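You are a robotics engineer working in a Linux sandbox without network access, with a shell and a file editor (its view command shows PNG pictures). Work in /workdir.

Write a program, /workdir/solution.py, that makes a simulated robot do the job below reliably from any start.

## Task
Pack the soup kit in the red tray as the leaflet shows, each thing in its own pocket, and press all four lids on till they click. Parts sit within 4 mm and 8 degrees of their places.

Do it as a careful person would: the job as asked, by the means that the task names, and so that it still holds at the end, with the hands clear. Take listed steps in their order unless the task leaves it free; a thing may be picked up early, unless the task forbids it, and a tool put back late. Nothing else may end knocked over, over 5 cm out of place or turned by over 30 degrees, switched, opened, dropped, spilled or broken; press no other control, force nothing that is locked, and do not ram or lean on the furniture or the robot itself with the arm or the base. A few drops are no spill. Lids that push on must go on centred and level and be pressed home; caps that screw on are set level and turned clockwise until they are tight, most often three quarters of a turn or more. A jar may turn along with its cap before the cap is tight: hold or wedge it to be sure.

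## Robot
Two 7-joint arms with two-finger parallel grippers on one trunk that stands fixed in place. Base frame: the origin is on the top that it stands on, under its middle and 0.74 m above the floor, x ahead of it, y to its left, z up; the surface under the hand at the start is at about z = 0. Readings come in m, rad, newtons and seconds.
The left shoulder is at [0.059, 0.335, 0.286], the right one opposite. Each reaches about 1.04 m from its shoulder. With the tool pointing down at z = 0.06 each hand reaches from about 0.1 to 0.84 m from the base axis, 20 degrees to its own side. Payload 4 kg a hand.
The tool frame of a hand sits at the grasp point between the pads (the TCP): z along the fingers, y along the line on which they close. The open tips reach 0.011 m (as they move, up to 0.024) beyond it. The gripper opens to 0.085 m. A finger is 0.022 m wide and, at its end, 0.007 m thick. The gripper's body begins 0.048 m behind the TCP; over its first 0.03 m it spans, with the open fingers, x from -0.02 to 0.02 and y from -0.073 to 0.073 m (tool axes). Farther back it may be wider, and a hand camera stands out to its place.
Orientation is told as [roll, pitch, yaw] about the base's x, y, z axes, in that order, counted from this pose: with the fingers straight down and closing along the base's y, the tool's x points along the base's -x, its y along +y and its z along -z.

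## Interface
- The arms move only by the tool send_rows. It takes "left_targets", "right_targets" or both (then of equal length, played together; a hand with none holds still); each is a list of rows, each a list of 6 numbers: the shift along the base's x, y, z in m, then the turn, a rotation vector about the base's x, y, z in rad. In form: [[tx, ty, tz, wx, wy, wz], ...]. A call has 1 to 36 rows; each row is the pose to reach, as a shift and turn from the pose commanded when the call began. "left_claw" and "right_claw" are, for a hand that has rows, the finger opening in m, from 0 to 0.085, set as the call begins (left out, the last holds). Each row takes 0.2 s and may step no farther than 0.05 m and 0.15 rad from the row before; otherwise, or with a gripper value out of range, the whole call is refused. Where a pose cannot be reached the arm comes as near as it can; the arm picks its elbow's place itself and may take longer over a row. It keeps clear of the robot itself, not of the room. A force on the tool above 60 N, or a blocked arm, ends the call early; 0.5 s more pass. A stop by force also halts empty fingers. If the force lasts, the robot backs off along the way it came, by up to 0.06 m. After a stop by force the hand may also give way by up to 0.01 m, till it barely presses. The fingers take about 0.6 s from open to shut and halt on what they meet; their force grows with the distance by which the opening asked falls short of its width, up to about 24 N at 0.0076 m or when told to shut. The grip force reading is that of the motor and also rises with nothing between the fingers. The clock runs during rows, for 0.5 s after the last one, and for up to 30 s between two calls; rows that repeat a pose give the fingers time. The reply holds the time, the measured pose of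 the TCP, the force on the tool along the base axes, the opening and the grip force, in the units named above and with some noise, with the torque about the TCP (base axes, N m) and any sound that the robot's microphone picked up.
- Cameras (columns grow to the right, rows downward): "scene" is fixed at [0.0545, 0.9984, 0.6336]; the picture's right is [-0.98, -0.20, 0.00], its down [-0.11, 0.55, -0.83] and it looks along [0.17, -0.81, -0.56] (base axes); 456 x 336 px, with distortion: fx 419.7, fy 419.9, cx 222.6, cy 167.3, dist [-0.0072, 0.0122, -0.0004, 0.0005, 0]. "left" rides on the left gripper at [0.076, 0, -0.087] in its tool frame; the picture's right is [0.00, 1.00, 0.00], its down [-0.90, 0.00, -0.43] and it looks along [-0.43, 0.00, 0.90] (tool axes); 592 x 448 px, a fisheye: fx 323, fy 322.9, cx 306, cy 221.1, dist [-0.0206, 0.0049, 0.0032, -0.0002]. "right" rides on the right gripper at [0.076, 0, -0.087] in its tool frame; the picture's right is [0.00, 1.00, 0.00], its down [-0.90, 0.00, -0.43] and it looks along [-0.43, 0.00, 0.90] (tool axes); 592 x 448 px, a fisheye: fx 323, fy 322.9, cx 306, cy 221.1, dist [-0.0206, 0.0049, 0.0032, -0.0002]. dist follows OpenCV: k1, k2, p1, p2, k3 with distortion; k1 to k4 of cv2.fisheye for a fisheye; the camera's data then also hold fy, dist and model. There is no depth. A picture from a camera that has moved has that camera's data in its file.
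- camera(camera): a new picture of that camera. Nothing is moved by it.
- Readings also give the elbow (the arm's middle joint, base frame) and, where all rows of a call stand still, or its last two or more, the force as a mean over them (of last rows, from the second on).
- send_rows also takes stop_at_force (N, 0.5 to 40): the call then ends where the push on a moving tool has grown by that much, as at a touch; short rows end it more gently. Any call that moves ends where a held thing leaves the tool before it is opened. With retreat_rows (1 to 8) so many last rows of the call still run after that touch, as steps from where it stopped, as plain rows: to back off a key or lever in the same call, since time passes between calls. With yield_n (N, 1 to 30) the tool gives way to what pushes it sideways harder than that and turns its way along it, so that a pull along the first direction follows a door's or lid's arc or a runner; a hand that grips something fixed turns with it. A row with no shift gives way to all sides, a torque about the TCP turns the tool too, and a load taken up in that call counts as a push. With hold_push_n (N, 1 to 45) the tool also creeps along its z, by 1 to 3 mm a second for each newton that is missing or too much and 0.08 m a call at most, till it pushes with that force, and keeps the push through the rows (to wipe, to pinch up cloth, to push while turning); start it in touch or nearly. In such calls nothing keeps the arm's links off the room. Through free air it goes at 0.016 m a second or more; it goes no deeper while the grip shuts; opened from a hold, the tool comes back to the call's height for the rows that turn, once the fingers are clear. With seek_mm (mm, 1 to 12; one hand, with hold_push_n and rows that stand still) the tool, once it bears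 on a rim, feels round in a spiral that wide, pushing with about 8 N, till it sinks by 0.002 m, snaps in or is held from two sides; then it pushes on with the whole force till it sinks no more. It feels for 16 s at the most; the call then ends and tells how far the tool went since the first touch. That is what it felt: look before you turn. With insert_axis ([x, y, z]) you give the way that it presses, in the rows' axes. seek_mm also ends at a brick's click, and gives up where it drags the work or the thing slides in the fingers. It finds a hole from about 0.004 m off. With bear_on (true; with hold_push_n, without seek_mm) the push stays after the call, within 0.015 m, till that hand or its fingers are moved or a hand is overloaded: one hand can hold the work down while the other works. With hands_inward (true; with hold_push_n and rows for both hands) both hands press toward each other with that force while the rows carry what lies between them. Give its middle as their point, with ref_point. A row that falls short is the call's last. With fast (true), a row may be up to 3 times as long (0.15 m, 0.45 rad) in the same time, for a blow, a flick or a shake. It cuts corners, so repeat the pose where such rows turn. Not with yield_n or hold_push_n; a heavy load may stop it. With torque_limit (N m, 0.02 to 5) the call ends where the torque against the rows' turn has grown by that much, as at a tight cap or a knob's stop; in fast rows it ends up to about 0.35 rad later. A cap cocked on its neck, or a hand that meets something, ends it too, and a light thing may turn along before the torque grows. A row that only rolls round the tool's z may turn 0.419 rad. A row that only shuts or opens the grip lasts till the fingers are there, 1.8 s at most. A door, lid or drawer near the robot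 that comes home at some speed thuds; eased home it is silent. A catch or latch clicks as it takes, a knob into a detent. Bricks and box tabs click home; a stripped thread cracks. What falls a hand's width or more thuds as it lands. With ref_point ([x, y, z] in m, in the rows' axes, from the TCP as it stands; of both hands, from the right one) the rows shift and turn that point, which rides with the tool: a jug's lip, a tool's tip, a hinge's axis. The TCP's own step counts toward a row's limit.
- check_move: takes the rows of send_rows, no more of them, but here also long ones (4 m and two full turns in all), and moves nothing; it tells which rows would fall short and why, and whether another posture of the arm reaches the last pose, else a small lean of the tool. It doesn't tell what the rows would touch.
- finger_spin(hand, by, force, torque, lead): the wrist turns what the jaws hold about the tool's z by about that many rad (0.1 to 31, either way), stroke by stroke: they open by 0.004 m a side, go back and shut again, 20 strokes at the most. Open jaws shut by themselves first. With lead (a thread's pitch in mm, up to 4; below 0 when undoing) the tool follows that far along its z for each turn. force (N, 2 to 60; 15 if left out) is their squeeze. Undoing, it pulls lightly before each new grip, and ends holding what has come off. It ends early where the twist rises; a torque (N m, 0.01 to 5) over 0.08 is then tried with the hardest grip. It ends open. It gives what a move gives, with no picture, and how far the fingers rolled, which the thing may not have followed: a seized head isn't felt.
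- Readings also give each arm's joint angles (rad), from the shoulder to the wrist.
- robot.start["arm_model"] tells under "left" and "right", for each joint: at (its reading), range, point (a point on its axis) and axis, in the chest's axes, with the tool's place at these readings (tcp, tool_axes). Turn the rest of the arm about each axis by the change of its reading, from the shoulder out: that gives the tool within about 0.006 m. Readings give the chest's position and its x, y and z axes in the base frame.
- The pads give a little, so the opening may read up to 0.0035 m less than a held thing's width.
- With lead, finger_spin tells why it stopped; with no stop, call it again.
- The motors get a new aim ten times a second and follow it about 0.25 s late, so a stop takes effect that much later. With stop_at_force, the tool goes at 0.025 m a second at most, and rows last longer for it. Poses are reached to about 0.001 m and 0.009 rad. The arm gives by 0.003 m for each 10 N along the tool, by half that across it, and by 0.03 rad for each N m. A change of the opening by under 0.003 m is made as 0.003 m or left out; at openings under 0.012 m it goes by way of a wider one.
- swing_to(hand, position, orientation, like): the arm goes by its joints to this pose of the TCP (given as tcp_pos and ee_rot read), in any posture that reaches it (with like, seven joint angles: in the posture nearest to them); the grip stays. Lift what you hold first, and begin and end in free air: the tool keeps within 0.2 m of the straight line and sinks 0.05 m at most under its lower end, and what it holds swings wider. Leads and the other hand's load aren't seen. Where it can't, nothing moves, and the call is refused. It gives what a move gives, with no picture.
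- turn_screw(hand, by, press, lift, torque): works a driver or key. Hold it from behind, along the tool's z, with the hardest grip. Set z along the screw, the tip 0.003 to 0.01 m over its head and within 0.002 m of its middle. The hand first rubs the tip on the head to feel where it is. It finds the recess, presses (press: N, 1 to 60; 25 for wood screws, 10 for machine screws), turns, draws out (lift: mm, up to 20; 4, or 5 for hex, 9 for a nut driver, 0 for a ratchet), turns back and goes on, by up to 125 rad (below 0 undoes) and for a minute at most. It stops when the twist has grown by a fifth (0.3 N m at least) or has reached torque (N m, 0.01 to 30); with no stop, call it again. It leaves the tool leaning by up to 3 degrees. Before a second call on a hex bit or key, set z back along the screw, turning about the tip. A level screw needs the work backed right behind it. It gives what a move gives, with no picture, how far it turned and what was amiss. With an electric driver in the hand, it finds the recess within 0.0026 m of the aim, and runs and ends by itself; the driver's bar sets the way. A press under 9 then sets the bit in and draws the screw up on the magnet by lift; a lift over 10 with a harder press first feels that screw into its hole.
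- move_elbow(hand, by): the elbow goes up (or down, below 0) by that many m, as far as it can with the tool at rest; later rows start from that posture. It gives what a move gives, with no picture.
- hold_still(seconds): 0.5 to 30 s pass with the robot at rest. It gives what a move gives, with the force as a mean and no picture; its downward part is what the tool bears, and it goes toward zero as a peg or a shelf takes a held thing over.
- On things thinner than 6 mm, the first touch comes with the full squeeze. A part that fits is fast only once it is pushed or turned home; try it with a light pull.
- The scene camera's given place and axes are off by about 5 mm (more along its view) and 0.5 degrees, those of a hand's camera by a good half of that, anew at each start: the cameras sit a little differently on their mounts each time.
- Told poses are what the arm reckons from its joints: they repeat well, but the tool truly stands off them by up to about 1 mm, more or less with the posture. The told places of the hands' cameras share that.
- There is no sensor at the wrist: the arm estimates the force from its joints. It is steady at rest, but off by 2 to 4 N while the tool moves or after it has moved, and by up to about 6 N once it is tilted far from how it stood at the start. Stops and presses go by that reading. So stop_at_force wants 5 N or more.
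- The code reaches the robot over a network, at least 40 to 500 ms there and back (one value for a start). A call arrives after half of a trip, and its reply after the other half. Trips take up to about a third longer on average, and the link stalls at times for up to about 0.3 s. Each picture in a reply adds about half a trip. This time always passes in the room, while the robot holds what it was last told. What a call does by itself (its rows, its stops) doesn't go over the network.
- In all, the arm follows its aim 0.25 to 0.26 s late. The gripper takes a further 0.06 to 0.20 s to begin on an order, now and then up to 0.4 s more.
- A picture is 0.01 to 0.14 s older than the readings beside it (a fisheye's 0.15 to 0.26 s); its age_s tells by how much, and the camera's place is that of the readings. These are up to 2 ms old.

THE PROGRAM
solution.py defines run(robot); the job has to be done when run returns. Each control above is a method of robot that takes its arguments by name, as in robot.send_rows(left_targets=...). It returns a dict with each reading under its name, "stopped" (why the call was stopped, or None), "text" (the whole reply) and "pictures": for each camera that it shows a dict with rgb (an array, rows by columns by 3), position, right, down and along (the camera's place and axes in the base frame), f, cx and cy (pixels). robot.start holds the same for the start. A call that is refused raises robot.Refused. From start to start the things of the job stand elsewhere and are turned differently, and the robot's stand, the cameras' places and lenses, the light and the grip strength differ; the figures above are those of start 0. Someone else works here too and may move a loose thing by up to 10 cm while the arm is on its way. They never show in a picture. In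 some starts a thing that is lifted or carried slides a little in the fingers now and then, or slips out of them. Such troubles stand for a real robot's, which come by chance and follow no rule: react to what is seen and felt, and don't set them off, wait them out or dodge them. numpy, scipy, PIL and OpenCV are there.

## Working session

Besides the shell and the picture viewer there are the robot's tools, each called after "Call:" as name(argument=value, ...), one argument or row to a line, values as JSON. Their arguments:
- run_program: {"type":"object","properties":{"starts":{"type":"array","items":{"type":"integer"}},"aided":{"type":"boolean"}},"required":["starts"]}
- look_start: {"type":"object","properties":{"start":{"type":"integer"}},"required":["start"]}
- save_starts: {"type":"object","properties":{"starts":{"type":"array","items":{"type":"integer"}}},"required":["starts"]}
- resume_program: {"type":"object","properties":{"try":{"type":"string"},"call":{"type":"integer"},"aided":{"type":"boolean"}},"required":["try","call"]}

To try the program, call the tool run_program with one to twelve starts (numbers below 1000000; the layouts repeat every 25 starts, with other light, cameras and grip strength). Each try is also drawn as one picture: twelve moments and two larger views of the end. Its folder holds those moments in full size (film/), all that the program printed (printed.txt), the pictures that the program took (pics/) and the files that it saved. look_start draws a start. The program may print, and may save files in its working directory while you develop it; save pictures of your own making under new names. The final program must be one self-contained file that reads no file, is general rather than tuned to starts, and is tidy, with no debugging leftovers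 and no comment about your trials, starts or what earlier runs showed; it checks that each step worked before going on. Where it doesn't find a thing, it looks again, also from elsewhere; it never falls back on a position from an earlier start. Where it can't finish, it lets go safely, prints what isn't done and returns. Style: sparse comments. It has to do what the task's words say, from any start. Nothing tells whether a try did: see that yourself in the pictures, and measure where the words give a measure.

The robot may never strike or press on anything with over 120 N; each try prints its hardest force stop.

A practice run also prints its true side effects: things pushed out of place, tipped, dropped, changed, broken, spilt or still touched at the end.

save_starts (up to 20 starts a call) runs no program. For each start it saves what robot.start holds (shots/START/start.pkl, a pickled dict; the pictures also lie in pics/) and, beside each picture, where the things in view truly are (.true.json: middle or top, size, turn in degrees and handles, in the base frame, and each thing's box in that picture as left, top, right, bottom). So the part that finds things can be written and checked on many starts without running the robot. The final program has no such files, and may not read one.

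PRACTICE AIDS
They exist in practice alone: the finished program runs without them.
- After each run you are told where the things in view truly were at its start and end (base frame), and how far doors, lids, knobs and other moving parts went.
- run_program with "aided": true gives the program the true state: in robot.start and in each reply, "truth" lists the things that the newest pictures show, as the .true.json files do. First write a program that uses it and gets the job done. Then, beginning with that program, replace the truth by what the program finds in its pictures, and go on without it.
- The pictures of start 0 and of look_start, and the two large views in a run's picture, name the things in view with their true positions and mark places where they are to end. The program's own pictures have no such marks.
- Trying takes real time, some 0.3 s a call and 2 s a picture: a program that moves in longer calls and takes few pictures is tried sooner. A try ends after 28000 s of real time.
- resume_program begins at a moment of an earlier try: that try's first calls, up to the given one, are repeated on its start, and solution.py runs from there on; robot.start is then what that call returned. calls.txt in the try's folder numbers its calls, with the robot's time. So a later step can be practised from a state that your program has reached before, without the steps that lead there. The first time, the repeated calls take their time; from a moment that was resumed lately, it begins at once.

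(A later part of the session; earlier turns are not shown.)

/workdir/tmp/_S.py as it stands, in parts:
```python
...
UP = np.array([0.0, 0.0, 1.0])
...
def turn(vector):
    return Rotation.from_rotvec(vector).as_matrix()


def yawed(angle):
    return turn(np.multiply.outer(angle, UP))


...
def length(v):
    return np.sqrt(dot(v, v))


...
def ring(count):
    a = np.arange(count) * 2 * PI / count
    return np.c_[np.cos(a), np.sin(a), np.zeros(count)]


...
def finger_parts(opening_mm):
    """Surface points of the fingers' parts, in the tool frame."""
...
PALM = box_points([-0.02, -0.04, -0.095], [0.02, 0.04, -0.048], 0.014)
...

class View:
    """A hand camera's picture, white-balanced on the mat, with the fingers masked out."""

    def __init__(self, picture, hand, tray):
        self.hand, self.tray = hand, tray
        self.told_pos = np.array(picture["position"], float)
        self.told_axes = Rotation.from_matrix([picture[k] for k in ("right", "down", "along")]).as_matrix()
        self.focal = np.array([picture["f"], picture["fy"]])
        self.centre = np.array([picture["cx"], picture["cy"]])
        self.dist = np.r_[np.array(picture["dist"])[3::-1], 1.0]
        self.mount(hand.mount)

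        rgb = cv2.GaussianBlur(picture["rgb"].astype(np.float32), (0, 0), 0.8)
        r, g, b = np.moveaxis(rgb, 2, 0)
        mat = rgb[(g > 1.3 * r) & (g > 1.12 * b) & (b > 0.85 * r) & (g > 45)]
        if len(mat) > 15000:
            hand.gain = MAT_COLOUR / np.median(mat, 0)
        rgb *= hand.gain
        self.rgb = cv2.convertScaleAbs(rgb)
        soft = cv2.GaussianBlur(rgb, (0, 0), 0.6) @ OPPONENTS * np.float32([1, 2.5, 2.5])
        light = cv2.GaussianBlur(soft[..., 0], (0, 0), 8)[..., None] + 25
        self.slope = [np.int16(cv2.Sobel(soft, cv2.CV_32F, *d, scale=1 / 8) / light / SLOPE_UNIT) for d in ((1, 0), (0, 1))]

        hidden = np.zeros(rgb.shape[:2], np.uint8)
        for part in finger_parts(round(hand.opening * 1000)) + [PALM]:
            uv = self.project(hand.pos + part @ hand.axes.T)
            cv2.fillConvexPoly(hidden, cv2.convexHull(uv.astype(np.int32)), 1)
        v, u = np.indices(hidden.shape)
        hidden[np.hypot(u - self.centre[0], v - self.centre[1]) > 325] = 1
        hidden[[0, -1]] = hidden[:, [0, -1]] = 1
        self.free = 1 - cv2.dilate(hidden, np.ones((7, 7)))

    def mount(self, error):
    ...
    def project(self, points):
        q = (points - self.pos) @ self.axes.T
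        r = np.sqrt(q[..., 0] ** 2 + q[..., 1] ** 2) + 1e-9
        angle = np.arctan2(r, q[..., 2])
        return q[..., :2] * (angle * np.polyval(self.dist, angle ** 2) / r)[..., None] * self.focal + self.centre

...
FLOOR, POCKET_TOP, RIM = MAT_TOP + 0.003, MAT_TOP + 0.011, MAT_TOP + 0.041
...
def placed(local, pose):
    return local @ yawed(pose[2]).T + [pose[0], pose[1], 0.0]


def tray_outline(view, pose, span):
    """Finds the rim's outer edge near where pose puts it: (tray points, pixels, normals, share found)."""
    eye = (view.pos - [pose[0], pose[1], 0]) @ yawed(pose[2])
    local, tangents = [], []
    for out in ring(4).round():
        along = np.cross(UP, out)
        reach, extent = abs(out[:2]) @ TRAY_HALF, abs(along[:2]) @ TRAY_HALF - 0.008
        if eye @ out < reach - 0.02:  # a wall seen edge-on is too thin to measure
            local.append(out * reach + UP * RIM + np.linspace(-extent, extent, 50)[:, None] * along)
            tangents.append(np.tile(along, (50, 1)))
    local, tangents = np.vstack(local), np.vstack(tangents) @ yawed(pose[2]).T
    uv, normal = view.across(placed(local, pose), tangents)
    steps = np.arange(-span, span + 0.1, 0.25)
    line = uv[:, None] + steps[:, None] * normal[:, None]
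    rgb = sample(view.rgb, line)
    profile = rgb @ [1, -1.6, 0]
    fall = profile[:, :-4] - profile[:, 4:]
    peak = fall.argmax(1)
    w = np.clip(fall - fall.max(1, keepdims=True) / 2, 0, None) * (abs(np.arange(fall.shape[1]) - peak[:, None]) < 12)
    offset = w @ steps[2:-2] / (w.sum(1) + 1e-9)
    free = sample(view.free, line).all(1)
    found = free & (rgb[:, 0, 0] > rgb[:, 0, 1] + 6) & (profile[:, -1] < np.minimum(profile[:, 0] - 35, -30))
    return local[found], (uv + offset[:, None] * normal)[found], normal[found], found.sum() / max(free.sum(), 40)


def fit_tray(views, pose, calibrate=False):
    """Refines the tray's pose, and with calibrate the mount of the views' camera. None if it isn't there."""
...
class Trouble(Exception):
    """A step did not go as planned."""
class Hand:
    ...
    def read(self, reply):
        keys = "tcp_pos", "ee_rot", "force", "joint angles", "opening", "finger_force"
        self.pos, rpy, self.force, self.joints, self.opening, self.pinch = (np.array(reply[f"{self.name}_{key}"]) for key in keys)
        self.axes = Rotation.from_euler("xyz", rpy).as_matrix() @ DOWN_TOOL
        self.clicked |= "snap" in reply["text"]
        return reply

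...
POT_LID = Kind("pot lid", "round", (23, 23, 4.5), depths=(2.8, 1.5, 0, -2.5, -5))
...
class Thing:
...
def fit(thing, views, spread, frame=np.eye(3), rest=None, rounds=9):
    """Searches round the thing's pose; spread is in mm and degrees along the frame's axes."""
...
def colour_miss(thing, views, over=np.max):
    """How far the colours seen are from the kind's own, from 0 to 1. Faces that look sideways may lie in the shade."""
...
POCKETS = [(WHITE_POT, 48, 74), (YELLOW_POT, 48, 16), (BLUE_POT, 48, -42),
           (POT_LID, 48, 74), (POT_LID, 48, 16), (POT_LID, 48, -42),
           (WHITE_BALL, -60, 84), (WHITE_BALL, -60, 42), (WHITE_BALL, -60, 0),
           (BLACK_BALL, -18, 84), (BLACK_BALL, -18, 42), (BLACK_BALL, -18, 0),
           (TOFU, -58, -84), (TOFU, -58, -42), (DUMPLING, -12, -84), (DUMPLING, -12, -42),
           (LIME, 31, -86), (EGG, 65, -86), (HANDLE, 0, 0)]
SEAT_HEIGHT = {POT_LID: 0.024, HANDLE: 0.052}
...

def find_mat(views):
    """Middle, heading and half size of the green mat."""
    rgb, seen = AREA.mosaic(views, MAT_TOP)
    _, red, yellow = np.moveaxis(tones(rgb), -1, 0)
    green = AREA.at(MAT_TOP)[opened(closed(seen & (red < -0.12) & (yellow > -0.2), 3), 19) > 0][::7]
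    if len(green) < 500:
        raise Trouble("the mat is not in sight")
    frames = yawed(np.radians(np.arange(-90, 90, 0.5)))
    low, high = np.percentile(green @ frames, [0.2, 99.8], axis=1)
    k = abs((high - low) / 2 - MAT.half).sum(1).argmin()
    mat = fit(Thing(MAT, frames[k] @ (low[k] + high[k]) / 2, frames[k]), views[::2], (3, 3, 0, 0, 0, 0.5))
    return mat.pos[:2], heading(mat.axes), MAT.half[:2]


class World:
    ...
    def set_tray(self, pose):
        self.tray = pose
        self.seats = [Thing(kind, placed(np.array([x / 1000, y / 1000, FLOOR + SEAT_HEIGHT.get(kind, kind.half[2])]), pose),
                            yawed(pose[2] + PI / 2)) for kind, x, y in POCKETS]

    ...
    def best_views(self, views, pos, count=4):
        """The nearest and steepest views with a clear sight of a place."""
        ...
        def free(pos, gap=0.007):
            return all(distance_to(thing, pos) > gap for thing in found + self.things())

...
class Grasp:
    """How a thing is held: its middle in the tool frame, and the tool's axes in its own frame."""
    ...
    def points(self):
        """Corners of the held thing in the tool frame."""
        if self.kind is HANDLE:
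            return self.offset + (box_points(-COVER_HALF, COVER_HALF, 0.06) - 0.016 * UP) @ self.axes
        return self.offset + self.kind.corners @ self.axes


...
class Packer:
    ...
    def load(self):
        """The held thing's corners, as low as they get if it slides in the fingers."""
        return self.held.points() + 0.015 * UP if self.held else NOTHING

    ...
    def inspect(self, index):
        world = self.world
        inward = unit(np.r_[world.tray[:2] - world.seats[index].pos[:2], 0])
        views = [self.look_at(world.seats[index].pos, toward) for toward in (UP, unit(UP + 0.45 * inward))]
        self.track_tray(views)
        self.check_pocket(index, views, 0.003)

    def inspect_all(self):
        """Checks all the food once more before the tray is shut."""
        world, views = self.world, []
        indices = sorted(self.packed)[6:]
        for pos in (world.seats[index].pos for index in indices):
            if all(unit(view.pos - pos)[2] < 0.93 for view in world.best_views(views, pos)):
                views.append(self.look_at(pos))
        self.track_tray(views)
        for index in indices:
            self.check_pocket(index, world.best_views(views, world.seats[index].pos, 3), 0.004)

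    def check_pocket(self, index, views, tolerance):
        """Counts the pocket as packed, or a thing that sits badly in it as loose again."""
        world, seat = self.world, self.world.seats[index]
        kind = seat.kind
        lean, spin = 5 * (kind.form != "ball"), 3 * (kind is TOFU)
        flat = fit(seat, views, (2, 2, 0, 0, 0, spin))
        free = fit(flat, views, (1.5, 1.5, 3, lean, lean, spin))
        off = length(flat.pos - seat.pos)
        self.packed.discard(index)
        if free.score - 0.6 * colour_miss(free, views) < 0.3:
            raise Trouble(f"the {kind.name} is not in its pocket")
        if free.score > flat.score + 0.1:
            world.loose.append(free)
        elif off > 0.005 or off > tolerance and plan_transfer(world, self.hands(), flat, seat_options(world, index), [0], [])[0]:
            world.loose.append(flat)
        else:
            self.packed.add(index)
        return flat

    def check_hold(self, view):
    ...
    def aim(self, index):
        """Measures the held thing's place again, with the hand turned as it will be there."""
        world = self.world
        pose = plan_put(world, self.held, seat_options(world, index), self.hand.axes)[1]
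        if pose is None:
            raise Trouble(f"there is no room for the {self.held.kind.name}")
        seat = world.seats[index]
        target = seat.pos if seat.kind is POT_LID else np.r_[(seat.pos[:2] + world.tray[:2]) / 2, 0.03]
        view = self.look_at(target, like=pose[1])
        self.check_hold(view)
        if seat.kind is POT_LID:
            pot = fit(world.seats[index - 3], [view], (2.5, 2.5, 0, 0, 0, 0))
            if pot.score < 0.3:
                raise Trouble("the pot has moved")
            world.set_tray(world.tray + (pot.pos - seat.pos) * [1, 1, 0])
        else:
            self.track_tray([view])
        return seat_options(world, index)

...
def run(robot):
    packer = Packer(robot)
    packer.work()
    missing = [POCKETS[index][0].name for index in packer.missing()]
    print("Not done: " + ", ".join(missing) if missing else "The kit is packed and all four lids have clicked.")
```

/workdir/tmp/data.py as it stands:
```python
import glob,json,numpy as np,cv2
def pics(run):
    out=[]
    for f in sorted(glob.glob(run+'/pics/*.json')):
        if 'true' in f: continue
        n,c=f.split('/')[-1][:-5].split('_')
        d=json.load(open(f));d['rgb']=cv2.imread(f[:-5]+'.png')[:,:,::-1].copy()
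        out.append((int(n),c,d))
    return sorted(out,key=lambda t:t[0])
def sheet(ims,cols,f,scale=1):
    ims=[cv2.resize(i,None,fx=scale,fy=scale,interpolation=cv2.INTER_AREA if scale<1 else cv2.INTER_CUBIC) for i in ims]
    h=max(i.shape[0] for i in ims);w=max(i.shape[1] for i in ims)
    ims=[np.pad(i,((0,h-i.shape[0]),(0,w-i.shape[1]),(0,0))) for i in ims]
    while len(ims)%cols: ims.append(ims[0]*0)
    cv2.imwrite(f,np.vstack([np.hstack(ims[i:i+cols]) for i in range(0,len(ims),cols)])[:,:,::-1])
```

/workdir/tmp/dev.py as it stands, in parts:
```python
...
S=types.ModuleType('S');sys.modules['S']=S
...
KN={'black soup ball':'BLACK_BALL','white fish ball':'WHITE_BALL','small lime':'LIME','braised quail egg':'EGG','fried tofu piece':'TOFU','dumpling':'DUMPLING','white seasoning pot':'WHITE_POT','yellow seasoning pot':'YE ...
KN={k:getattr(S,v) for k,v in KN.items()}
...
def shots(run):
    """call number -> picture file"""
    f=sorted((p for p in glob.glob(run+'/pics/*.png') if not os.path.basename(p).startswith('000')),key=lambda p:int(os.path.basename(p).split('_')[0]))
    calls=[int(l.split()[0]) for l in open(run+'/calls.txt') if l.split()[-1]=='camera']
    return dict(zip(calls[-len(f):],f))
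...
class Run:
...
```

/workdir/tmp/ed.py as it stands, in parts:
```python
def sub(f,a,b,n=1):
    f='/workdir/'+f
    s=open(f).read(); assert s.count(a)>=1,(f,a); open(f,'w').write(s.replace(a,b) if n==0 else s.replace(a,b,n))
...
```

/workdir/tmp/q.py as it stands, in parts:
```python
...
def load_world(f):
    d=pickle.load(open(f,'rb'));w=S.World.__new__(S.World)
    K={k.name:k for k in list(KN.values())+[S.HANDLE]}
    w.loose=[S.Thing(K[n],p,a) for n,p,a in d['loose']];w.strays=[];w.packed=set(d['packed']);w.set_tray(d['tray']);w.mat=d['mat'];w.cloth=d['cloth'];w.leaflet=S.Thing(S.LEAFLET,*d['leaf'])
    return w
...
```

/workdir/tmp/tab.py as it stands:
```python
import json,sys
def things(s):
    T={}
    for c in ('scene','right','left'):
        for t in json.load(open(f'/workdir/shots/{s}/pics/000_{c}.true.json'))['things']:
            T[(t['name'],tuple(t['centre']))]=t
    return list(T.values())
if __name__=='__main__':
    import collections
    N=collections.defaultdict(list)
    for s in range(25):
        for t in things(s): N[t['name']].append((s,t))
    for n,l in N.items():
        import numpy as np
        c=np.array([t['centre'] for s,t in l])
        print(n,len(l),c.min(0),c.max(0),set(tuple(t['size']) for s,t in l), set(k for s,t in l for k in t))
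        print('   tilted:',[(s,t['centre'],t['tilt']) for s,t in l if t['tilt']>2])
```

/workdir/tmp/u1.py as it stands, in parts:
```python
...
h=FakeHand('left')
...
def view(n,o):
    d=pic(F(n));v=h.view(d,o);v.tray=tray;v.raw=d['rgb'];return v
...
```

```bash
cd /workdir/tmp && nproc && cat > u2.py <<'E'
from q import *
import re,copy
from multiprocessing import Pool
K={k.name:k for k in list(KN.values())+[S.HANDLE]}
def masked(v,pts,grow=9):
    w=copy.copy(v);hid=np.zeros(v.free.shape,np.uint8)
    cv2.fillConvexPoly(hid,cv2.convexHull(v.project(pts).astype(np.int32)),1)
    w.free=v.free*(1-cv2.dilate(hid,np.ones((grow,grow))));return w
def one(run):
    out=[]
    try: R=Run(run)
    except Exception as e: return out
    L=open(run+'/log.txt').read().splitlines()
    ns=list(R.meta)
    for i,l in enumerate(L):
        m=re.match(r'\s*(\d+)\s+\S+\s+put_in (\d+)',l)
        if not m: continue
        idx=int(m.group(2))
        tr=[(int(x.split()[0]),np.array(x.split('track_tray')[1].split()[:3],float)) for x in L[i:i+22] if 'track_tray' in x]
        if len(tr)<2 or not any('inspect %d'%idx in x for x in L[i:i+22]): continue
        (n0,a),(n1,b)=tr[:2]
        if n0 not in R.meta or not R.meta[n0]['held']: continue
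        b=b*[.001,.001,np.pi/180];R.tray=b
        v=R.view(n0);name,off,ax=R.meta[n0]['held'];h=v.hand
        g=S.Grasp(h,K[name],np.array(off),np.array(ax));pts=h.pos+g.points()@h.axes.T
        loc=np.array([S.POCKETS[idx][1]/1e3,S.POCKETS[idx][2]/1e3,0])
        x0=S.fit_tray([v],b);x1=S.fit_tray([masked(v,pts)],b)
        e=[(S.placed(loc,x)-S.placed(loc,b))[:2]*1000 if x is not None else np.full(2,np.nan) for x in (x0,x1)]
        out.append((run[-12:],n0,idx,*e[0],*e[1]))
    return out
if __name__=='__main__':
    runs=sorted(glob.glob('/workdir/runs/069_*')+glob.glob('/workdir/runs/065_*')+glob.glob('/workdir/runs/064_*'))
    with Pool(4) as p: O=sum(p.map(one,runs),[])
    pickle.dump(O,open('u2.pkl','wb'))
    A=np.array([o[2:] for o in O])
    for idx in np.unique(A[:,0]):
        a=A[A[:,0]==idx,1:]
        print(int(idx),S.POCKETS[int(idx)][0].name,len(a),'plain mean',np.nanmean(a[:,:2],0),'max',np.nanmax(abs(a[:,:2]),0),'| masked mean',np.nanmean(a[:,2:],0),'max',np.nanmax(abs(a[:,2:]),0),'none',np.isnan(a[:,0]).sum(),np.isnan(a[:,2]).sum())
E
time OMP_NUM_THREADS=1 python3 u2.py
```

```text
2
0 white pot 24 plain mean [-0.12 -0.07] max [0.93 0.55] | masked mean [-0.12 -0.07] max [0.93 0.54] none 0 0
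1 yellow pot 24 plain mean [-0.05 -0.03] max [0.37 1.92] | masked mean [-0.04 -0.02] max [0.38 1.86] none 0 0
2 blue pot 23 plain mean [-0.11 -0.01] max [0.52 0.54] | masked mean [-0.11 -0.01] max [0.52 0.54] none 0 0
6 white ball 23 plain mean [ 0.13 -0.05] max [0.55 0.41] | masked mean [ 0.13 -0.05] max [0.55 0.41] none 0 0
7 white ball 23 plain mean [0.17 0.07] max [0.52 0.46] | masked mean [0.17 0.07] max [0.52 0.46] none 0 0
8 white ball 23 plain mean [0.16 0.06] max [0.54 0.56] | masked mean [0.16 0.05] max [0.53 0.56] none 0 0
9 black ball 23 plain mean [-0.   -0.05] max [0.38 0.59] | masked mean [-0.   -0.05] max [0.38 0.59] none 0 0
10 black ball 23 plain mean [-0.01 -0.08] max [0.51 0.76] | masked mean [-0.01 -0.08] max [0.51 0.76] none 0 0
11 black ball 23 plain mean [ 0.02 -0.06] max [0.34 0.43] | masked mean [ 0.02 -0.06] max [0.34 0.43] none 0 0
12 tofu 23 plain mean [0.01 0.13] max [0.34 0.7 ] | masked mean [0.01 0.11] max [0.33 0.7 ] none 0 0
13 tofu 23 plain mean [-0.05  0.1 ] max [0.36 0.66] | masked mean [-0.05  0.04] max [0.36 0.45] none 0 0
14 dumpling 23 plain mean [0.01 0.17] max [0.45 0.5 ] | masked mean [0.01 0.17] max [0.46 0.5 ] none 0 0
15 dumpling 22 plain mean [-0.06 -0.02] max [2.17 0.43] | masked mean [-0.06 -0.02] max [2.17 0.43] none 0 0
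16 lime 22 plain mean [-0.04  0.07] max [0.39 0.78] | masked mean [-0.03  0.07] max [0.39 0.78] none 0 0
17 egg 22 plain mean [-0.04  0.07] max [0.93 1.3 ] | masked mean [-0.04  0.07] max [0.93 1.3 ] none 0 0
real	0m14.583s
user	0m26.558s
sys	0m1.353s
```

```bash
cd /workdir/tmp && cat > u3.py <<'E'
exec(open('u1.py').read().split("ims=[]")[0])
from u2 import masked
tr=np.array([.3835,.173,.003])
ims=[]
for n in (738,774):
    v=view(n,.028);g=S.Grasp(h,S.TOFU,np.array([0,0,.028]),S.DOWN_TOOL);pts=h.pos+g.points()@h.axes.T
    for w in (v,masked(v,pts)):
      for t0 in (tr,tr+[0,-.001,0],tr+[0,.001,0]):
        x=S.fit_tray([w],t0);print(n,x*1000)
    im=cv2.resize(v.raw,None,fx=1.4,fy=1.4)
    x=S.fit_tray([v],tr)
    loc,uv,nm,sh=S.tray_outline(v,x,5);print(sh,len(loc))
    res=((v.project(S.placed(loc,tr))-uv)*nm).sum(1)
    for key,m in (('+y',loc[:,1]>.109),('-y',loc[:,1]<-.109),('+x',loc[:,0]>.084),('-x',loc[:,0]<-.084)): print(key,m.sum(),res[m].round(1))
    for u in uv: cv2.circle(im,tuple(np.round((u+.5)*1.4-.5).astype(int)),1,(0,255,255),-1)
    ims.append(im)
cv2.imwrite('crop.png',np.hstack(ims)[...,::-1])
E
python3 u3.py
```

```text
[382.27 172.59   2.49] [ 0.61  0.88 -5.12  0.14 -0.55 -6.53 16.5 ]
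738 [383.01 173.11   1.88]
738 [383.01 173.11   1.88]
738 [383.01 173.11   1.88]
738 [383.01 173.11   1.89]
738 [383.01 173.11   1.89]
738 [383.01 173.11   1.88]
1.0 98
+y 14 [-0.1 -0.1 -0.1 -0.1 -0.1 -0.2 -0.2 -0.1 -0.2 -0.2 -0.2 -0.3 -0.3 -0.4]
-y 0 []
+x 45 [ 0.8  0.8  0.7  0.8  0.8  0.8  0.8  0.8  0.6  0.6  0.5  0.5  0.4  0.5  0.5  0.3  0.3  0.4  0.4  0.3  0.4  0.3  0.3  0.3  0.2  0.3  0.2  0.2  0.1  0.1  0.1  0.1  0.1  0.1  0.2  0.1  0.1  0.1  0.1
 -0.  -0.  -0.1 -0.1 -0.  -0. ]
-x 39 [-1.  -0.9 -1.  -0.9 -1.  -1.2 -1.1 -1.2 -1.3 -1.2 -1.2 -1.2 -1.2 -1.1 -1.1 -1.  -1.2 -1.5 -1.4 -1.3 -1.1 -1.1 -1.2 -1.  -1.1 -1.1 -1.2 -1.1 -1.1 -1.1 -1.1 -1.1 -1.2 -1.  -1.  -1.1 -1.2 -1.2 -1.2]
774 [383.11 174.66   1.65]
774 [383.11 174.65   1.65]
774 [383.11 174.66   1.65]
774 [383.11 173.13   1.88]
774 [383.11 173.16   1.85]
774 [383.11 173.14   1.83]
1.0 96
+y 13 [-0.1 -0.2 -1.6 -1.9 -2.1 -2.2 -2.1 -2.2 -2.2 -2.3 -2.2 -2.1 -1.9]
-y 0 []
+x 44 [ 0.8  0.8  0.7  0.7  0.7  0.7  0.6  0.6  0.5  0.5  0.4  0.4  0.5  0.4  0.4  0.3  0.4  0.3  0.2  0.2  0.2  0.1  0.1  0.1  0.1  0.1  0.1  0.1  0.   0.1  0.1 -0.1 -0.1 -0.1 -0.2 -0.1 -0.  -0.1 -0.1
 -0.  -0.2 -0.1 -0.1 -0. ]
-x 39 [-0.6 -0.8 -0.6 -0.6 -0.8 -0.8 -1.  -0.8 -0.9 -0.8 -0.8 -0.9 -1.  -1.  -0.9 -1.  -0.8 -1.  -1.  -1.  -1.  -1.  -1.  -1.  -0.9 -0.9 -1.  -0.8 -0.7 -0.7 -0.9 -0.9 -0.9 -0.9 -0.7 -0.7 -0.8 -0.8 -0.9]
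```

View /workdir/tmp/crop.png

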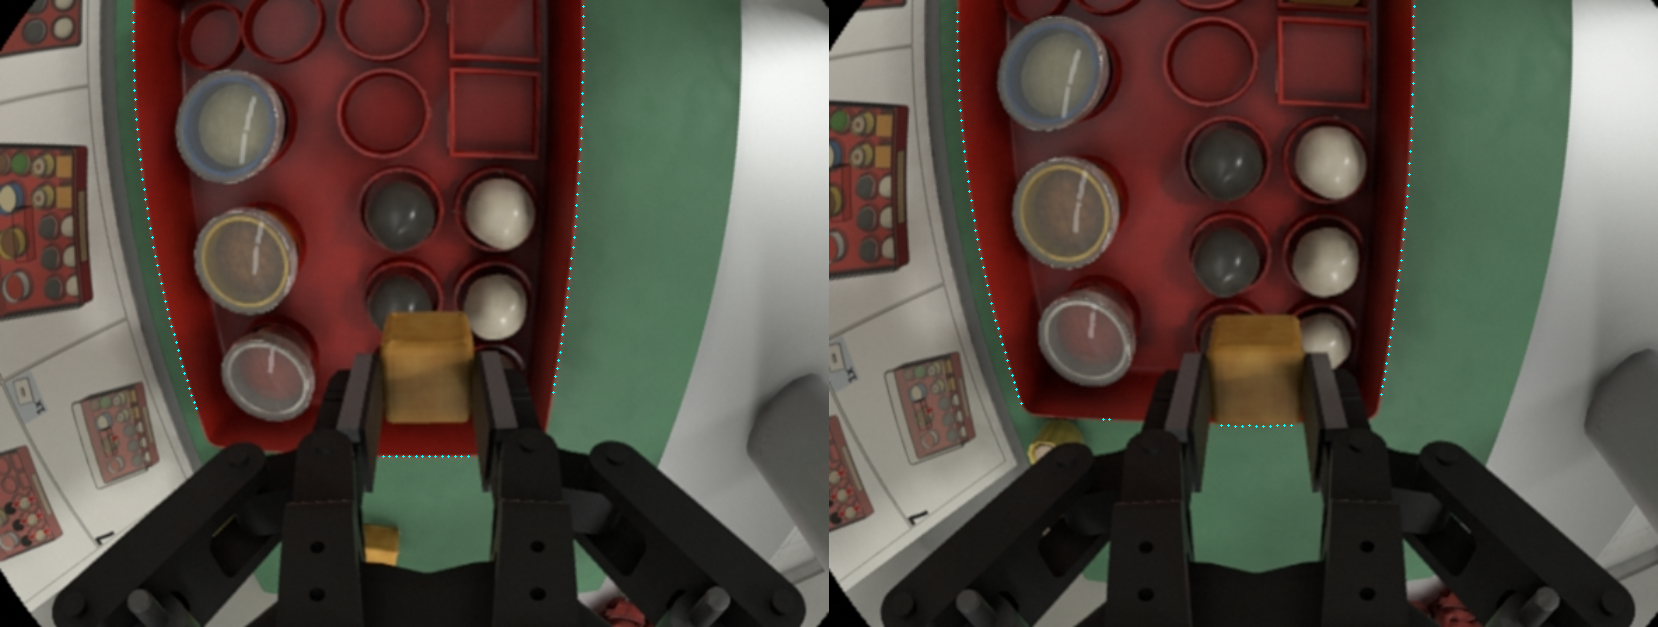

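```bash
cd /workdir/tmp && python3 - <<'E'
import pickle,numpy as np
for o in pickle.load(open('u2.pkl','rb')):
    if max(map(abs,o[3:]))>0.8: print(o[:3],np.round(o[3:],2))
E
cat > u4.py <<'E'
from q import *
import re
from multiprocessing import Pool
def perched(seat,V):
    kind=seat.kind;out=[]
    lean=np.arcsin((S.POCKET_TOP-S.FLOOR)/(2*kind.half[0]*kind.profile[-1][0]))
    for side in S.ring(4 if kind is S.TOFU else 6)@seat.axes.T:
        g=S.Thing(kind,seat.pos+0.004*S.UP,S.turn(lean*np.cross(side,S.UP))@seat.axes)
        out.append(S.fit(g,V,(2,2,0.3,1,1,3*(kind is S.TOFU))))
    return max(out,key=S.by_score)
def one(run):
    out=[]
    try: R=Run(run)
    except Exception as e: return out
    L=open(run+'/log.txt').read().splitlines();ns=list(R.meta)
    for i,l in enumerate(L):
        m=re.match(r'\s*(\d+)\s+\S+\s+inspect (\d+)',l)
        if not m: continue
        idx=int(m.group(2));kind=S.POCKETS[idx][0]
        if kind.form=='ball': continue
        tr=[(int(x.split()[0]),np.array(x.split('track_tray')[1].split()[:3],float)) for x in L[i:i+3] if 'track_tray' in x]
        if not tr: continue
        n,b=tr[0];b=b*[.001,.001,np.pi/180];R.tray=b
        V=[R.view(k) for k in ns if int(m.group(1))<k<=n]
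        seat=S.Thing(kind,S.placed(np.array([S.POCKETS[idx][1]/1e3,S.POCKETS[idx][2]/1e3,S.FLOOR+kind.half[2]]),b),S.yawed(b[2]+np.pi/2))
        flat=S.fit(seat,V,(2,2,0,0,0,3*(kind is S.TOFU)));p=perched(seat,V)
        out.append((run[-12:],n,kind.name,flat.score,p.score-flat.score,np.degrees(p.tilt),*((p.pos-seat.pos)*1000)))
    return out
if __name__=='__main__':
    runs=sorted(sum((glob.glob('/workdir/runs/%03d_*'%k) for k in (59,61,62,64,65,69)),[]))
    with Pool(2) as p: O=sum(p.map(one,runs),[])
    for k in dict.fromkeys(o[2] for o in O):
        a=[o for o in O if o[2]==k];print(k,len(a),np.percentile([o[4] for o in a],[0,10,50,90,100]))
        for o in sorted(a,key=lambda o:-o[4])[:4]: print('    ',o[:2],np.round(o[3:],2))
E
time OMP_NUM_THREADS=1 python3 u4.py; ls /workdir/tmp/r*.py; cat r10.py | head -20; cat mk.py
```

```text
('064_start277', 107, 0) [-0.93  0.26 -0.93  0.26]
('064_start279', 119, 0) [-0.82  0.55 -0.82  0.54]
('069_start325', 1493, 17) [0.05 1.3  0.05 1.3 ]
('069_start344', 261, 1) [ 0.18 -1.92  0.21 -1.86]
('069_start344', 1261, 15) [-2.17  0.03 -2.17  0.02]
('069_start344', 1539, 17) [-0.93 -0.44 -0.93 -0.44]
white pot 36 [-0.05 -0.04 -0.02 -0.    0.02]
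     ('069_start344', 245) [ 0.77  0.02 14.2   3.4   0.31  3.98]
     ('064_start279', 131) [ 0.79  0.01 12.03  0.55  0.84  3.64]
     ('059_start215', 152) [ 0.81  0.   12.55  1.06  0.38  3.51]
     ('069_start340', 161) [ 0.8  -0.   14.47 -0.85  2.15  3.96]
yellow pot 36 [-0.05 -0.05 -0.02  0.02  0.04]
     ('059_start215', 184) [ 0.81  0.04 12.27  1.75  1.29  3.72]
     ('064_start275', 269) [ 0.81  0.03 12.22 -0.    1.52  3.58]
     ('065_start309', 266) [ 0.82  0.03 12.    1.41  1.32  3.62]
     ('069_start340', 202) [ 0.83  0.02 12.9   2.23  1.5   3.66]
blue pot 35 [-0.07 -0.05 -0.04  0.02  0.05]
     ('069_start348', 231) [ 0.81  0.05 12.73  1.45 -0.15  3.56]
     ('059_start222', 209) [ 0.84  0.03 13.14 -0.98 -2.61  3.71]
     ('065_start323', 247) [ 0.83  0.03 12.11  1.53 -0.23  3.58]
     ('059_start203', 287) [ 0.82  0.03 13.36  2.54  0.    3.63]
tofu 70 [-0.13 -0.12 -0.1  -0.05 -0.03]
     ('064_start277', 1372) [ 0.72 -0.03 12.92  1.55  0.    3.95]
     ('069_start346', 902) [ 0.71 -0.03 14.48 -0.65 -0.64  3.84]
     ('062_start271', 767) [ 0.71 -0.04 14.27  1.43 -1.2   3.78]
     ('059_start208', 724) [ 0.77 -0.04 13.47  1.15 -0.07  3.79]
dumpling 69 [-0.11 -0.09 -0.07 -0.05 -0.03]
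     ('062_start260', 836) [ 0.71 -0.03 21.87  0.97 -1.69  3.95]
     ('062_start260', 790) [ 0.73 -0.03 21.08  0.86 -2.49  3.93]
     ('059_start219', 1020) [ 0.7  -0.05 21.73  0.14 -0.56  4.07]
     ('062_start264', 912) [ 0.71 -0.05 20.96 -0.27 -2.11  3.9 ]
/workdir/tmp/r1.py
/workdir/tmp/r10.py
/workdir/tmp/r2.py
/workdir/tmp/r3.py
/workdir/tmp/r4.py
/workdir/tmp/r5.py
/workdir/tmp/r6.py
/workdir/tmp/r7.py
/workdir/tmp/r8.py
/workdir/tmp/r9.py
/workdir/tmp/redo.py
_transfer0=Packer.transfer
def _transfer(self,index):
    if index>11: print("reached", index); raise SystemExit
    for t in self.world.loose:
        if t.kind.form=="ball": t.rolled=True
    _transfer0(self,index)
Packer.transfer=_transfer
# python3 tmp/mk.py [extra.py]  -> solution.py
import sys,glob
s=''.join(open(f).read()+'\n\n' for f in sorted(glob.glob('/workdir/src/[a-y]_*.py'))).rstrip()+'\n'
for f in sys.argv[1:]: s+='\n\n'+open(f).read()
open('/workdir/solution.py','w').write(s)
real	0m55.895s
user	1m39.717s
sys	0m1.675s
```

```bash
cd /workdir/tmp && cp -r ../src src_v10b 2>/dev/null; cat ed.py; python3 - <<'E'
from ed import *
sub(A if 'class View' in open(A).read() else B,'''        hidden = np.zeros(rgb.shape[:2], np.uint8)
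        for part in finger_parts(round(hand.opening * 1000)) + [PALM]:
            uv = self.project(hand.pos + part @ hand.axes.T)
            cv2.fillConvexPoly(hidden, cv2.convexHull(uv.astype(np.int32)), 1)
        v, u = np.indices(hidden.shape)
        hidden[np.hypot(u - self.centre[0], v - self.centre[1]) > 325] = 1
        hidden[[0, -1]] = hidden[:, [0, -1]] = 1
        self.free = 1 - cv2.dilate(hidden, np.ones((7, 7)))
''','''        v, u = np.indices(rgb.shape[:2])
        self.free = np.uint8(np.hypot(u - self.centre[0], v - self.centre[1]) <= 322)
        self.free[:4] = self.free[-4:] = self.free[:, :4] = self.free[:, -4:] = 0
        self.hide(finger_parts(round(hand.opening * 1000)) + [PALM])

    def hide(self, parts):
        """Masks out convex parts, given as points in the tool frame."""
        hidden = np.zeros_like(self.free)
        for part in parts:
            uv = self.project(self.hand.pos + part @ self.hand.axes.T)
            cv2.fillConvexPoly(hidden, cv2.convexHull(uv.astype(np.int32)), 1)
        self.free &= 1 - cv2.dilate(hidden, np.ones((7, 7)))
''')
E
grep -n "def tray_outline" ../src/*.py; python3 -c "
from dev import *
f=shots('/workdir/runs/071_start385');print({k:os.path.basename(v) for k,v in f.items() if 700<k<775})"; sed -n 735,765p ../runs/071_start385/calls.txt | tr '\n' ';'; grep -l _resume *.py
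```

```text
def sub(f,a,b,n=1):
    f='/workdir/'+f
    s=open(f).read(); assert s.count(a)>=1,(f,a); open(f,'w').write(s.replace(a,b) if n==0 else s.replace(a,b,n))
A,B,C,D,E,F=('src/%s.py'%n for n in 'a_base b_hand c_things d_world e_plan f_job'.split());G='tmp/dbg.py'
../src/a_base.py:256:def tray_outline(view, pose, span):
{702: '756_left.png', 706: '760_left.png', 710: '764_left.png', 720: '774_left.png', 731: '785_left.png', 734: '788_left.png', 738: '792_left.png', 742: '796_left.png', 751: '806_left.png', 767: '822_left.png', 770: '825_left.png'}
735 1485.9 s send_rows;736 1488.3 s send_rows;737 1489.3 s send_rows;738 1489.6 s camera;739 1491.7 s send_rows;740 1493.3 s send_rows;741 1494.3 s send_rows;742 1494.6 s camera;743 1500.0 s send_rows;744 1502.2 s send_rows;745 1503.9 s send_rows;746 1504.9 s send_rows;747 1505.9 s send_rows;748 1508.8 s send_rows;749 1511.5 s send_rows;750 1512.4 s send_rows;751 1512.7 s camera;752 1515.1 s send_rows;753 1516.3 s send_rows;754 1517.5 s send_rows;755 1518.7 s send_rows;756 1519.9 s send_rows;757 1521.0 s send_rows;758 1522.2 s send_rows;759 1528.0 s send_rows;760 1529.6 s send_rows;761 1530.7 s send_rows;762 1533.1 s send_rows;763 1535.1 s send_rows;764 1537.7 s send_rows;765 1539.2 s send_rows;dbg.py
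r1.py
r2.py
r5.py
r7.py
r8.pyTraceback (most recent call last):
  File "<stdin>", line 2, in <module>
FileNotFoundError: [Errno 2] No such file or directory: 'src/a_base.py'
```

```bash
cd /workdir/tmp && cat r8.py; python3 - <<'E'
from ed import *
sub(A,'''        hidden = np.zeros(rgb.shape[:2], np.uint8)
        for part in finger_parts(round(hand.opening * 1000)) + [PALM]:
            uv = self.project(hand.pos + part @ hand.axes.T)
            cv2.fillConvexPoly(hidden, cv2.convexHull(uv.astype(np.int32)), 1)
        v, u = np.indices(hidden.shape)
        hidden[np.hypot(u - self.centre[0], v - self.centre[1]) > 325] = 1
        hidden[[0, -1]] = hidden[:, [0, -1]] = 1
        self.free = 1 - cv2.dilate(hidden, np.ones((7, 7)))
''','''        v, u = np.indices(rgb.shape[:2])
        self.free = np.pad(np.uint8(np.hypot(u - self.centre[0], v - self.centre[1]) < 321)[4:-4, 4:-4], 4)
        self.hide(finger_parts(round(hand.opening * 1000)) + [PALM])

    def hide(self, parts):
        """Masks out convex parts, given as points in the tool frame."""
        hidden = np.zeros_like(self.free)
        for part in parts:
            uv = self.project(self.hand.pos + part @ self.hand.axes.T)
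            cv2.fillConvexPoly(hidden, cv2.convexHull(uv.astype(np.int32)), 1)
        self.free &= 1 - cv2.dilate(hidden, np.ones((7, 7)))
''')
sub(A,'''    return local[found], (uv + offset''','''    found &= found.reshape(-1, 50).sum(1).repeat(50) > 4
    return local[found], (uv + offset''')
sub(F,'''        self.check_hold(view)
        if seat.kind is POT_LID:''','''        self.check_hold(view)
        if seat.kind not in SEAT_HEIGHT:  # the lids are clear
            view.hide([self.held.points()])
        if seat.kind is POT_LID:''')
sub(F,'''        off = length(flat.pos - seat.pos)
        self.packed.discard(index)
        if free.score - 0.6 * colour_miss(free, views) < 0.3:
            raise Trouble(f"the {kind.name} is not in its pocket")
        if free.score > flat.score + 0.1:
            world.loose.append(free)
''','''        askew = [free] if free.score > flat.score + 0.1 else []
        if kind.soft:
            perched = [fit(pose, views, (2, 2, 0.3, 1, 1, spin)) for pose in perches(seat)]
            askew += [pose for pose in perched if pose.score > flat.score + 0.02]
        off = length(flat.pos - seat.pos)
        self.packed.discard(index)
        if free.score - 0.6 * colour_miss(free, views) < 0.3:
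            raise Trouble(f"the {kind.name} is not in its pocket")
        if askew:
            world.loose.append(max(askew, key=by_score))
''')
sub(D,'''def find_mat(views):''','''def perches(seat):
    """The poses of a thing that has one side on its pocket's rim."""
    kind, rim = seat.kind, POCKET_TOP - FLOOR
    lean = np.arcsin(rim / (kind.width * kind.profile[-1][0]))
    sides = ring(4 if kind.form == "box" else 6) @ seat.axes.T
    return [Thing(kind, seat.pos + rim / 2 * UP, turn(lean * np.cross(side, UP)) @ seat.axes) for side in sides]


def find_mat(views):''')
E
cat > u5.py <<'E'
from q import *
import re
from multiprocessing import Pool
def one(run):
    out=[]
    try: R=Run(run)
    except Exception as e: return out
    L=open(run+'/log.txt').read().splitlines();ns=list(R.meta)
    w=load_world(sorted(glob.glob(run+'/world*.pkl'))[0])
    for i,l in enumerate(L):
        m=re.match(r'\s*(\d+)\s+\S+\s+inspect_all',l)
        if not m: continue
        tr=[(int(x.split()[0]),np.array(x.split('track_tray')[1].split()[:3],float)) for x in L[i:i+3] if 'track_tray' in x]
        if not tr: continue
        n,b=tr[0];b=b*[.001,.001,np.pi/180];R.tray=b;w.set_tray(b)
        VV=[R.view(k) for k in ns if int(m.group(1))<k<=n]
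        for idx in range(12,16):
            seat=w.seats[idx];kind=seat.kind;V=w.best_views(VV,seat.pos,3);sp=3*(kind is S.TOFU)
            flat=S.fit(seat,V,(2,2,0,0,0,sp));p=max((S.fit(g,V,(2,2,.3,1,1,sp)) for g in S.perches(seat)),key=S.by_score)
            out.append((run[-12:],n,kind.name,flat.score,p.score-flat.score,np.degrees(p.tilt),len(V)))
    return out
if __name__=='__main__':
    runs=sorted(sum((glob.glob('/workdir/runs/%03d_*'%k) for k in (59,61,62,64,65,69)),[]))
    with Pool(2) as p: O=sum(p.map(one,runs),[])
    for k in dict.fromkeys(o[2] for o in O):
        a=[o for o in O if o[2]==k];print(k,len(a),np.percentile([o[4] for o in a],[0,10,50,90,100]))
        for o in sorted(a,key=lambda o:-o[4])[:6]: print('    ',o[:2],np.round(o[3:],2))
E
time OMP_NUM_THREADS=1 python3 u5.py
```

```text
def _resume(p): p.packed.update(range(16))
_transfer0=Packer.transfer
def _transfer(self,index):
    if index>17: print("reached", index); raise SystemExit
    _transfer0(self,index)
Packer.transfer=_transfer
tofu 72 [-0.15 -0.13 -0.08  0.    0.04]
     ('059_start203', 1022) [ 0.72  0.04 15.53  1.  ]
     ('061_start203', 1136) [ 0.75  0.02 15.5   1.  ]
     ('062_start259', 1335) [ 0.75  0.02 15.53  1.  ]
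     ('069_start331', 1219) [ 0.69  0.02 13.74  2.  ]
     ('062_start271', 1354) [ 0.67  0.01 13.92  2.  ]
     ('065_start304', 1341) [ 0.69  0.01 13.49  2.  ]
dumpling 72 [-0.13 -0.11 -0.09 -0.07 -0.05]
     ('062_start251', 1505) [ 0.72 -0.05 20.96  2.  ]
     ('069_start346', 1501) [ 0.72 -0.05 21.16  2.  ]
     ('065_start302', 1226) [ 0.67 -0.05 21.05  2.  ]
     ('061_start203', 1136) [ 0.7  -0.06 21.6   3.  ]
     ('059_start211', 1554) [ 0.71 -0.07 21.46  3.  ]
     ('069_start331', 1219) [ 0.72 -0.07 20.71  3.  ]
real	0m37.048s
user	1m7.832s
sys	0m0.923s
```

```bash
cd /workdir/tmp && python3 - <<'E'
from ed import *
sub(F,"self.check_pocket(index, views, 0.003)","self.check_pocket(index, views, strict=True)")
sub(F,"self.check_pocket(index, world.best_views(views, world.seats[index].pos, 3), 0.004)","self.check_pocket(index, world.best_views(views, world.seats[index].pos, 3), strict=False)")
sub(F,"def check_pocket(self, index, views, tolerance):","def check_pocket(self, index, views, strict):")
sub(F,"        if kind.soft:\n            perched","        if kind.soft and strict:\n            perched")
sub(F,"        off = length(flat.pos - seat.pos)\n","        off, tolerance = length(flat.pos - seat.pos), 0.003 if strict else 0.004\n")
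E
cat > r11.py <<'E'
def _resume(p): p.packed.update(range(14))
_survey1=Packer.survey
def _survey(self,shift):
    first=self.world is None
    _survey1(self,shift)
    if first: self.inspect(13)
Packer.survey=_survey
_transfer0=Packer.transfer
def _transfer(self,index):
    if index>13: print("reached", index); raise SystemExit
    _transfer0(self,index)
Packer.transfer=_transfer
E
cd .. && python3 tmp/mk.py tmp/dbg.py tmp/r11.py
```

```text
(no output)
```

Call:
resume_program(
  try="071_start385",
  call=731,
  aided=true,
)

```text
start 385: the program ran to its end; ended at 3836 s after 1016 calls; force stops 0; side effects: none; picture: runs/072_start385/film.png
truly, at the start (base frame, m): black soup ball middle [0.168, 0.345, 0.013], turned 65.0 degrees; black soup ball middle [0.229, 0.407, 0.023], turned -93.0 degrees; black soup ball middle [0.23, 0.482, 0.023], turned -78.0 degrees; white fish ball middle [0.146, 0.449, 0.013], turned -43.0 degrees; white fish ball middle [0.312, 0.407, 0.023], turned -78.0 degrees; white fish ball middle [0.31, 0.479, 0.023], turned -83.0 degrees; fried tofu piece middle [0.394, 0.353, 0.022], turned 153.0 degrees; fried tofu piece middle [0.391, 0.404, 0.022], turned -99.0 degrees; dumpling middle [0.473, 0.33, 0.024], turned -91.0 degrees; dumpling middle [0.506, 0.401, 0.024], turned -10.0 degrees; small lime middle [0.161, 0.512, 0.013], turned -29.0 degrees; braised quail egg middle [0.561, 0.509, 0.011], turned -34.0 degrees; white seasoning pot middle [0.168, 0.244, 0.013], turned 62.0 degrees; yellow seasoning pot middle [0.171, 0.07, 0.013], turned 41.0 degrees; blue seasoning pot middle [0.227, 0.315, 0.023], turned -177.0 degrees; pot lid middle [0.188, -0.007, 0.013], turned -64.0 degrees
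truly, at the end (base frame, m): black soup ball middle [0.365, 0.257, 0.026], turned -11.0 degrees; black soup ball middle [0.366, 0.215, 0.026], turned -47.0 degrees; black soup ball middle [0.365, 0.173, 0.026], turned -47.0 degrees; white fish ball middle [0.323, 0.172, 0.026], turned -24.0 degrees; white fish ball middle [0.323, 0.257, 0.026], turned -93.0 degrees; white fish ball middle [0.323, 0.215, 0.026], turned 98.0 degrees; fried tofu piece middle [0.326, 0.09, 0.025], turned -180.0 degrees; fried tofu piece middle [0.327, 0.131, 0.029], turned -90.0 degrees; dumpling middle [0.473, 0.33, 0.024], turned -91.0 degrees; dumpling middle [0.506, 0.401, 0.024], turned -10.0 degrees; small lime middle [0.161, 0.512, 0.013], turned -29.0 degrees; braised quail egg middle [0.561, 0.509, 0.011], turned -34.0 degrees; white seasoning pot middle [0.431, 0.247, 0.026], turned 1.0 degrees; yellow seasoning pot middle [0.432, 0.188, 0.026], turned 12.0 degrees; blue seasoning pot middle [0.433, 0.13, 0.026], turned 167.0 degrees; pot lid middle [0.432, 0.188, 0.037], turned -80.0 degrees
105 Trouble: the tofu is out of reach
181 Trouble: the tofu is out of reach
256 Trouble: the tofu is out of reach
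333 Trouble: the tofu is out of reach
409 Trouble: the tofu is out of reach
485 Trouble: the tofu is out of reach
561 Trouble: the tofu is out of reach
636 Trouble: the tofu is out of reach
712 Trouble: the tofu is out of reach
788 Trouble: the tofu is out of reach
864 Trouble: the tofu is out of reach
939 Trouble: the tofu is out of reach
1014 Trouble: the tofu is out of reach
1016 Not done: tofu, dumpling, dumpling, lime, egg, tray lid
calls 1016 t 3835.9 cpu 352
```

```bash
cd /workdir && head -60 runs/072_start385/log.txt | cut -c1-260
```

```text
   0    0.0  recover
   0    0.0  survey [0. 0. 0.]
   1 1481.3   grip 85.0 -> at [324.5 208.  108.1] ax(yaw 90 slant 0) F [ 1.8 -0.7 -2.6] open 85.3/0.1N 
   2 1483.5   grip 85.0 -> at [ 399.2 -400.1  299.8] ax(yaw 180 slant 0) F [ 0.6 -1.1 -2.7] open 84.8/0.0N 
  87 1651.0     found 5 of 5 trli(419,-82,31)0.63 eg(561,510,11)0.80 li(161,512,13)0.76 du(472,330,24)0.69 du(505,402,24)0.64
  87 1651.0  inspect 13
  94 1676.2   track_tray 383.3 172.7 0.13 
  94 1676.2    fit in check_pocket <tofu [326.6 129.5  25. ] tilt 0 yaw 92 s0.62> moved [ 1.2 -1.   0. ] colour 0.06  | true fried tofu piece [0.4 1.5 4. ]
  94 1676.2    fit in check_pocket <tofu [327.2 131.4  26.9] tilt 14 yaw 91 s0.75> moved [0.6 1.8 1.9] colour 0.06  | true fried tofu piece [-0.2 -0.4  2.1]
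  94 1676.2    fit in check_pocket <tofu [327.4 131.7  28.8] tilt 15 yaw 91 s0.74> moved [ 2.   1.1 -0.2] colour 0.07  | true fried tofu piece [-0.4 -0.7  0.2]
  94 1676.2    fit in check_pocket <tofu [325.9 129.4  28.7] tilt 13 yaw 91 s0.58> moved [ 0.5 -1.2 -0.3] colour 0.05  | true fried tofu piece [1.1 1.6 0.3]
  94 1676.2    fit in check_pocket <tofu [327.  129.8  29. ] tilt 16 yaw 90 s0.52> moved [ 1.6 -0.7  0. ] colour 0.11  | true fried tofu piece [-0.   1.2 -0. ]
  94 1676.2    fit in check_pocket <tofu [328.2 128.8  29. ] tilt 11 yaw 90 s0.52> moved [ 2.8 -1.7  0. ] colour 0.07  | true fried tofu piece [-1.2  2.2 -0. ]
  94 1676.2   check_pocket <tofu [326.6 129.5  25. ] tilt 0 yaw 92 s0.62> TRUE TILT 17 
  94 1676.2  transfer 13
  94 1676.2   plan [None, None, False] 
  94 1676.2   use left
  95 1679.8   grip 42.0 -> at [320.9 125.4  93.1] ax(yaw -135 slant 0) F [ 1.3 -0.5 -1.9] open 42.4/0.1N 
 105 1693.5   locate <tofu [327.6 131.8  27.7] tilt 16 yaw 0 s0.68> | true fried tofu piece [-0.6 -0.8  1.3] 
 105 1693.5   plan [None, None, False] 
 105 1693.5  PRINT Trouble: the tofu is out of reach
 105 1693.5  recover
 106 1697.0  survey [-12.1  17.6   0. ]
 109 1703.9   grip 85.0 -> at [330.4 539.4 299.6] ax(yaw -90 slant 6) F [-0.5  0.  -2.1] open 84.8/0.2N 
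 110 1705.7   grip 85.0 -> at [ 400.6 -400.1  300. ] ax(yaw 180 slant 0) F [ 1.5 -1.7 -2.7] open 84.8/0.1N 
 171 1833.6     found 6 of 6 trli(419,-82,31)0.64 eg(561,510,11)0.79 li(161,512,13)0.77 du(472,329,24)0.69 du(506,401,24)0.61 to(327,131,28)t14 0.58
 171 1833.6  transfer 13
 171 1833.6   plan [None, None, False] 
 171 1833.6   use left
 172 1864.7   grip 42.0 -> at [317.9 385.3 216.5] ax(yaw -90 slant 14) F [ 1.4 -0.4 -0.4] open 42.4/0.0N 
 181 1876.1   locate <tofu [327.3 131.6  27.7] tilt 15 yaw -0 s0.68> | true fried tofu piece [-0.3 -0.6  1.3] 
 181 1876.1   plan [None, None, False] 
 181 1876.1  PRINT Trouble: the tofu is out of reach
 181 1876.1  recover
 182 1879.4  survey [  4.6 -28.5   0. ]
 184 1885.3   grip 85.0 -> at [329.5 539.8 299.7] ax(yaw -90 slant 6) F [ 0.6 -1.6 -1.4] open 84.8/0.1N 
 185 1887.1   grip 85.0 -> at [ 400.  -400.   299.9] ax(yaw -180 slant 0) F [ 0.2  0.3 -3.3] open 84.8/0.1N 
 246 2013.6     found 6 of 6 trli(419,-83,31)0.62 eg(561,510,11)0.80 li(161,512,13)0.76 du(472,330,24)0.68 du(506,401,22)0.62 to(327,131,28)t14 0.48
 246 2013.6  transfer 13
 246 2013.6   plan [None, None, False] 
 246 2013.6   use left
 247 2039.0   grip 42.0 -> at [334.5 339.1 216.8] ax(yaw -90 slant 14) F [ 0.6  0.9 -0.7] open 42.0/0.0N 
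 256 2050.0   locate <tofu [327.2 131.5  28. ] tilt 15 yaw 180 s0.68> | true fried tofu piece [-0.2 -0.5  1. ] 
 256 2050.0   plan [None, None, False] 
 256 2050.0  PRINT Trouble: the tofu is out of reach
 256 2050.0  recover
 257 2053.4  survey [ 4.6 28.5  0. ]
 260 2060.3   grip 85.0 -> at [329.4 540.1 299.7] ax(yaw -90 slant 6) F [-0.3 -2.3 -1.3] open 85.3/0.1N 
 261 2062.0   grip 85.0 -> at [ 400.  -399.6  299.8] ax(yaw 180 slant 0) F [ 1.6 -0.4 -0.6] open 84.8/0.1N 
 322 2189.4     found 6 of 6 trli(419,-82,31)0.65 eg(561,510,11)0.80 li(161,512,13)0.76 du(472,329,24)0.68 du(506,401,24)0.61 to(326,131,28)t14 0.47
 322 2189.4  transfer 13
 322 2189.4   plan [None, None, False] 
 322 2189.4   use left
 323 2218.6   grip 42.0 -> at [334.7 396.3 216.6] ax(yaw -90 slant 14) F [ 1.2 -0.7 -0.4] open 42.4/0.1N 
 333 2232.2   locate <tofu [327.4 131.5  27.7] tilt 16 yaw 90 s0.69> | true fried tofu piece [-0.4 -0.5  1.3] 
 333 2232.2   plan [None, None, False] 
 333 2232.2  PRINT Trouble: the tofu is out of reach
 333 2232.2  recover
 334 2236.1  survey [-12.1 -17.6   0. ]
 336 2241.9   grip 85.0 -> at [329.4 539.7 300. ] ax(yaw -90 slant 6) F [ 1.5 -0.5 -0.8] open 85.3/0.0N 
```

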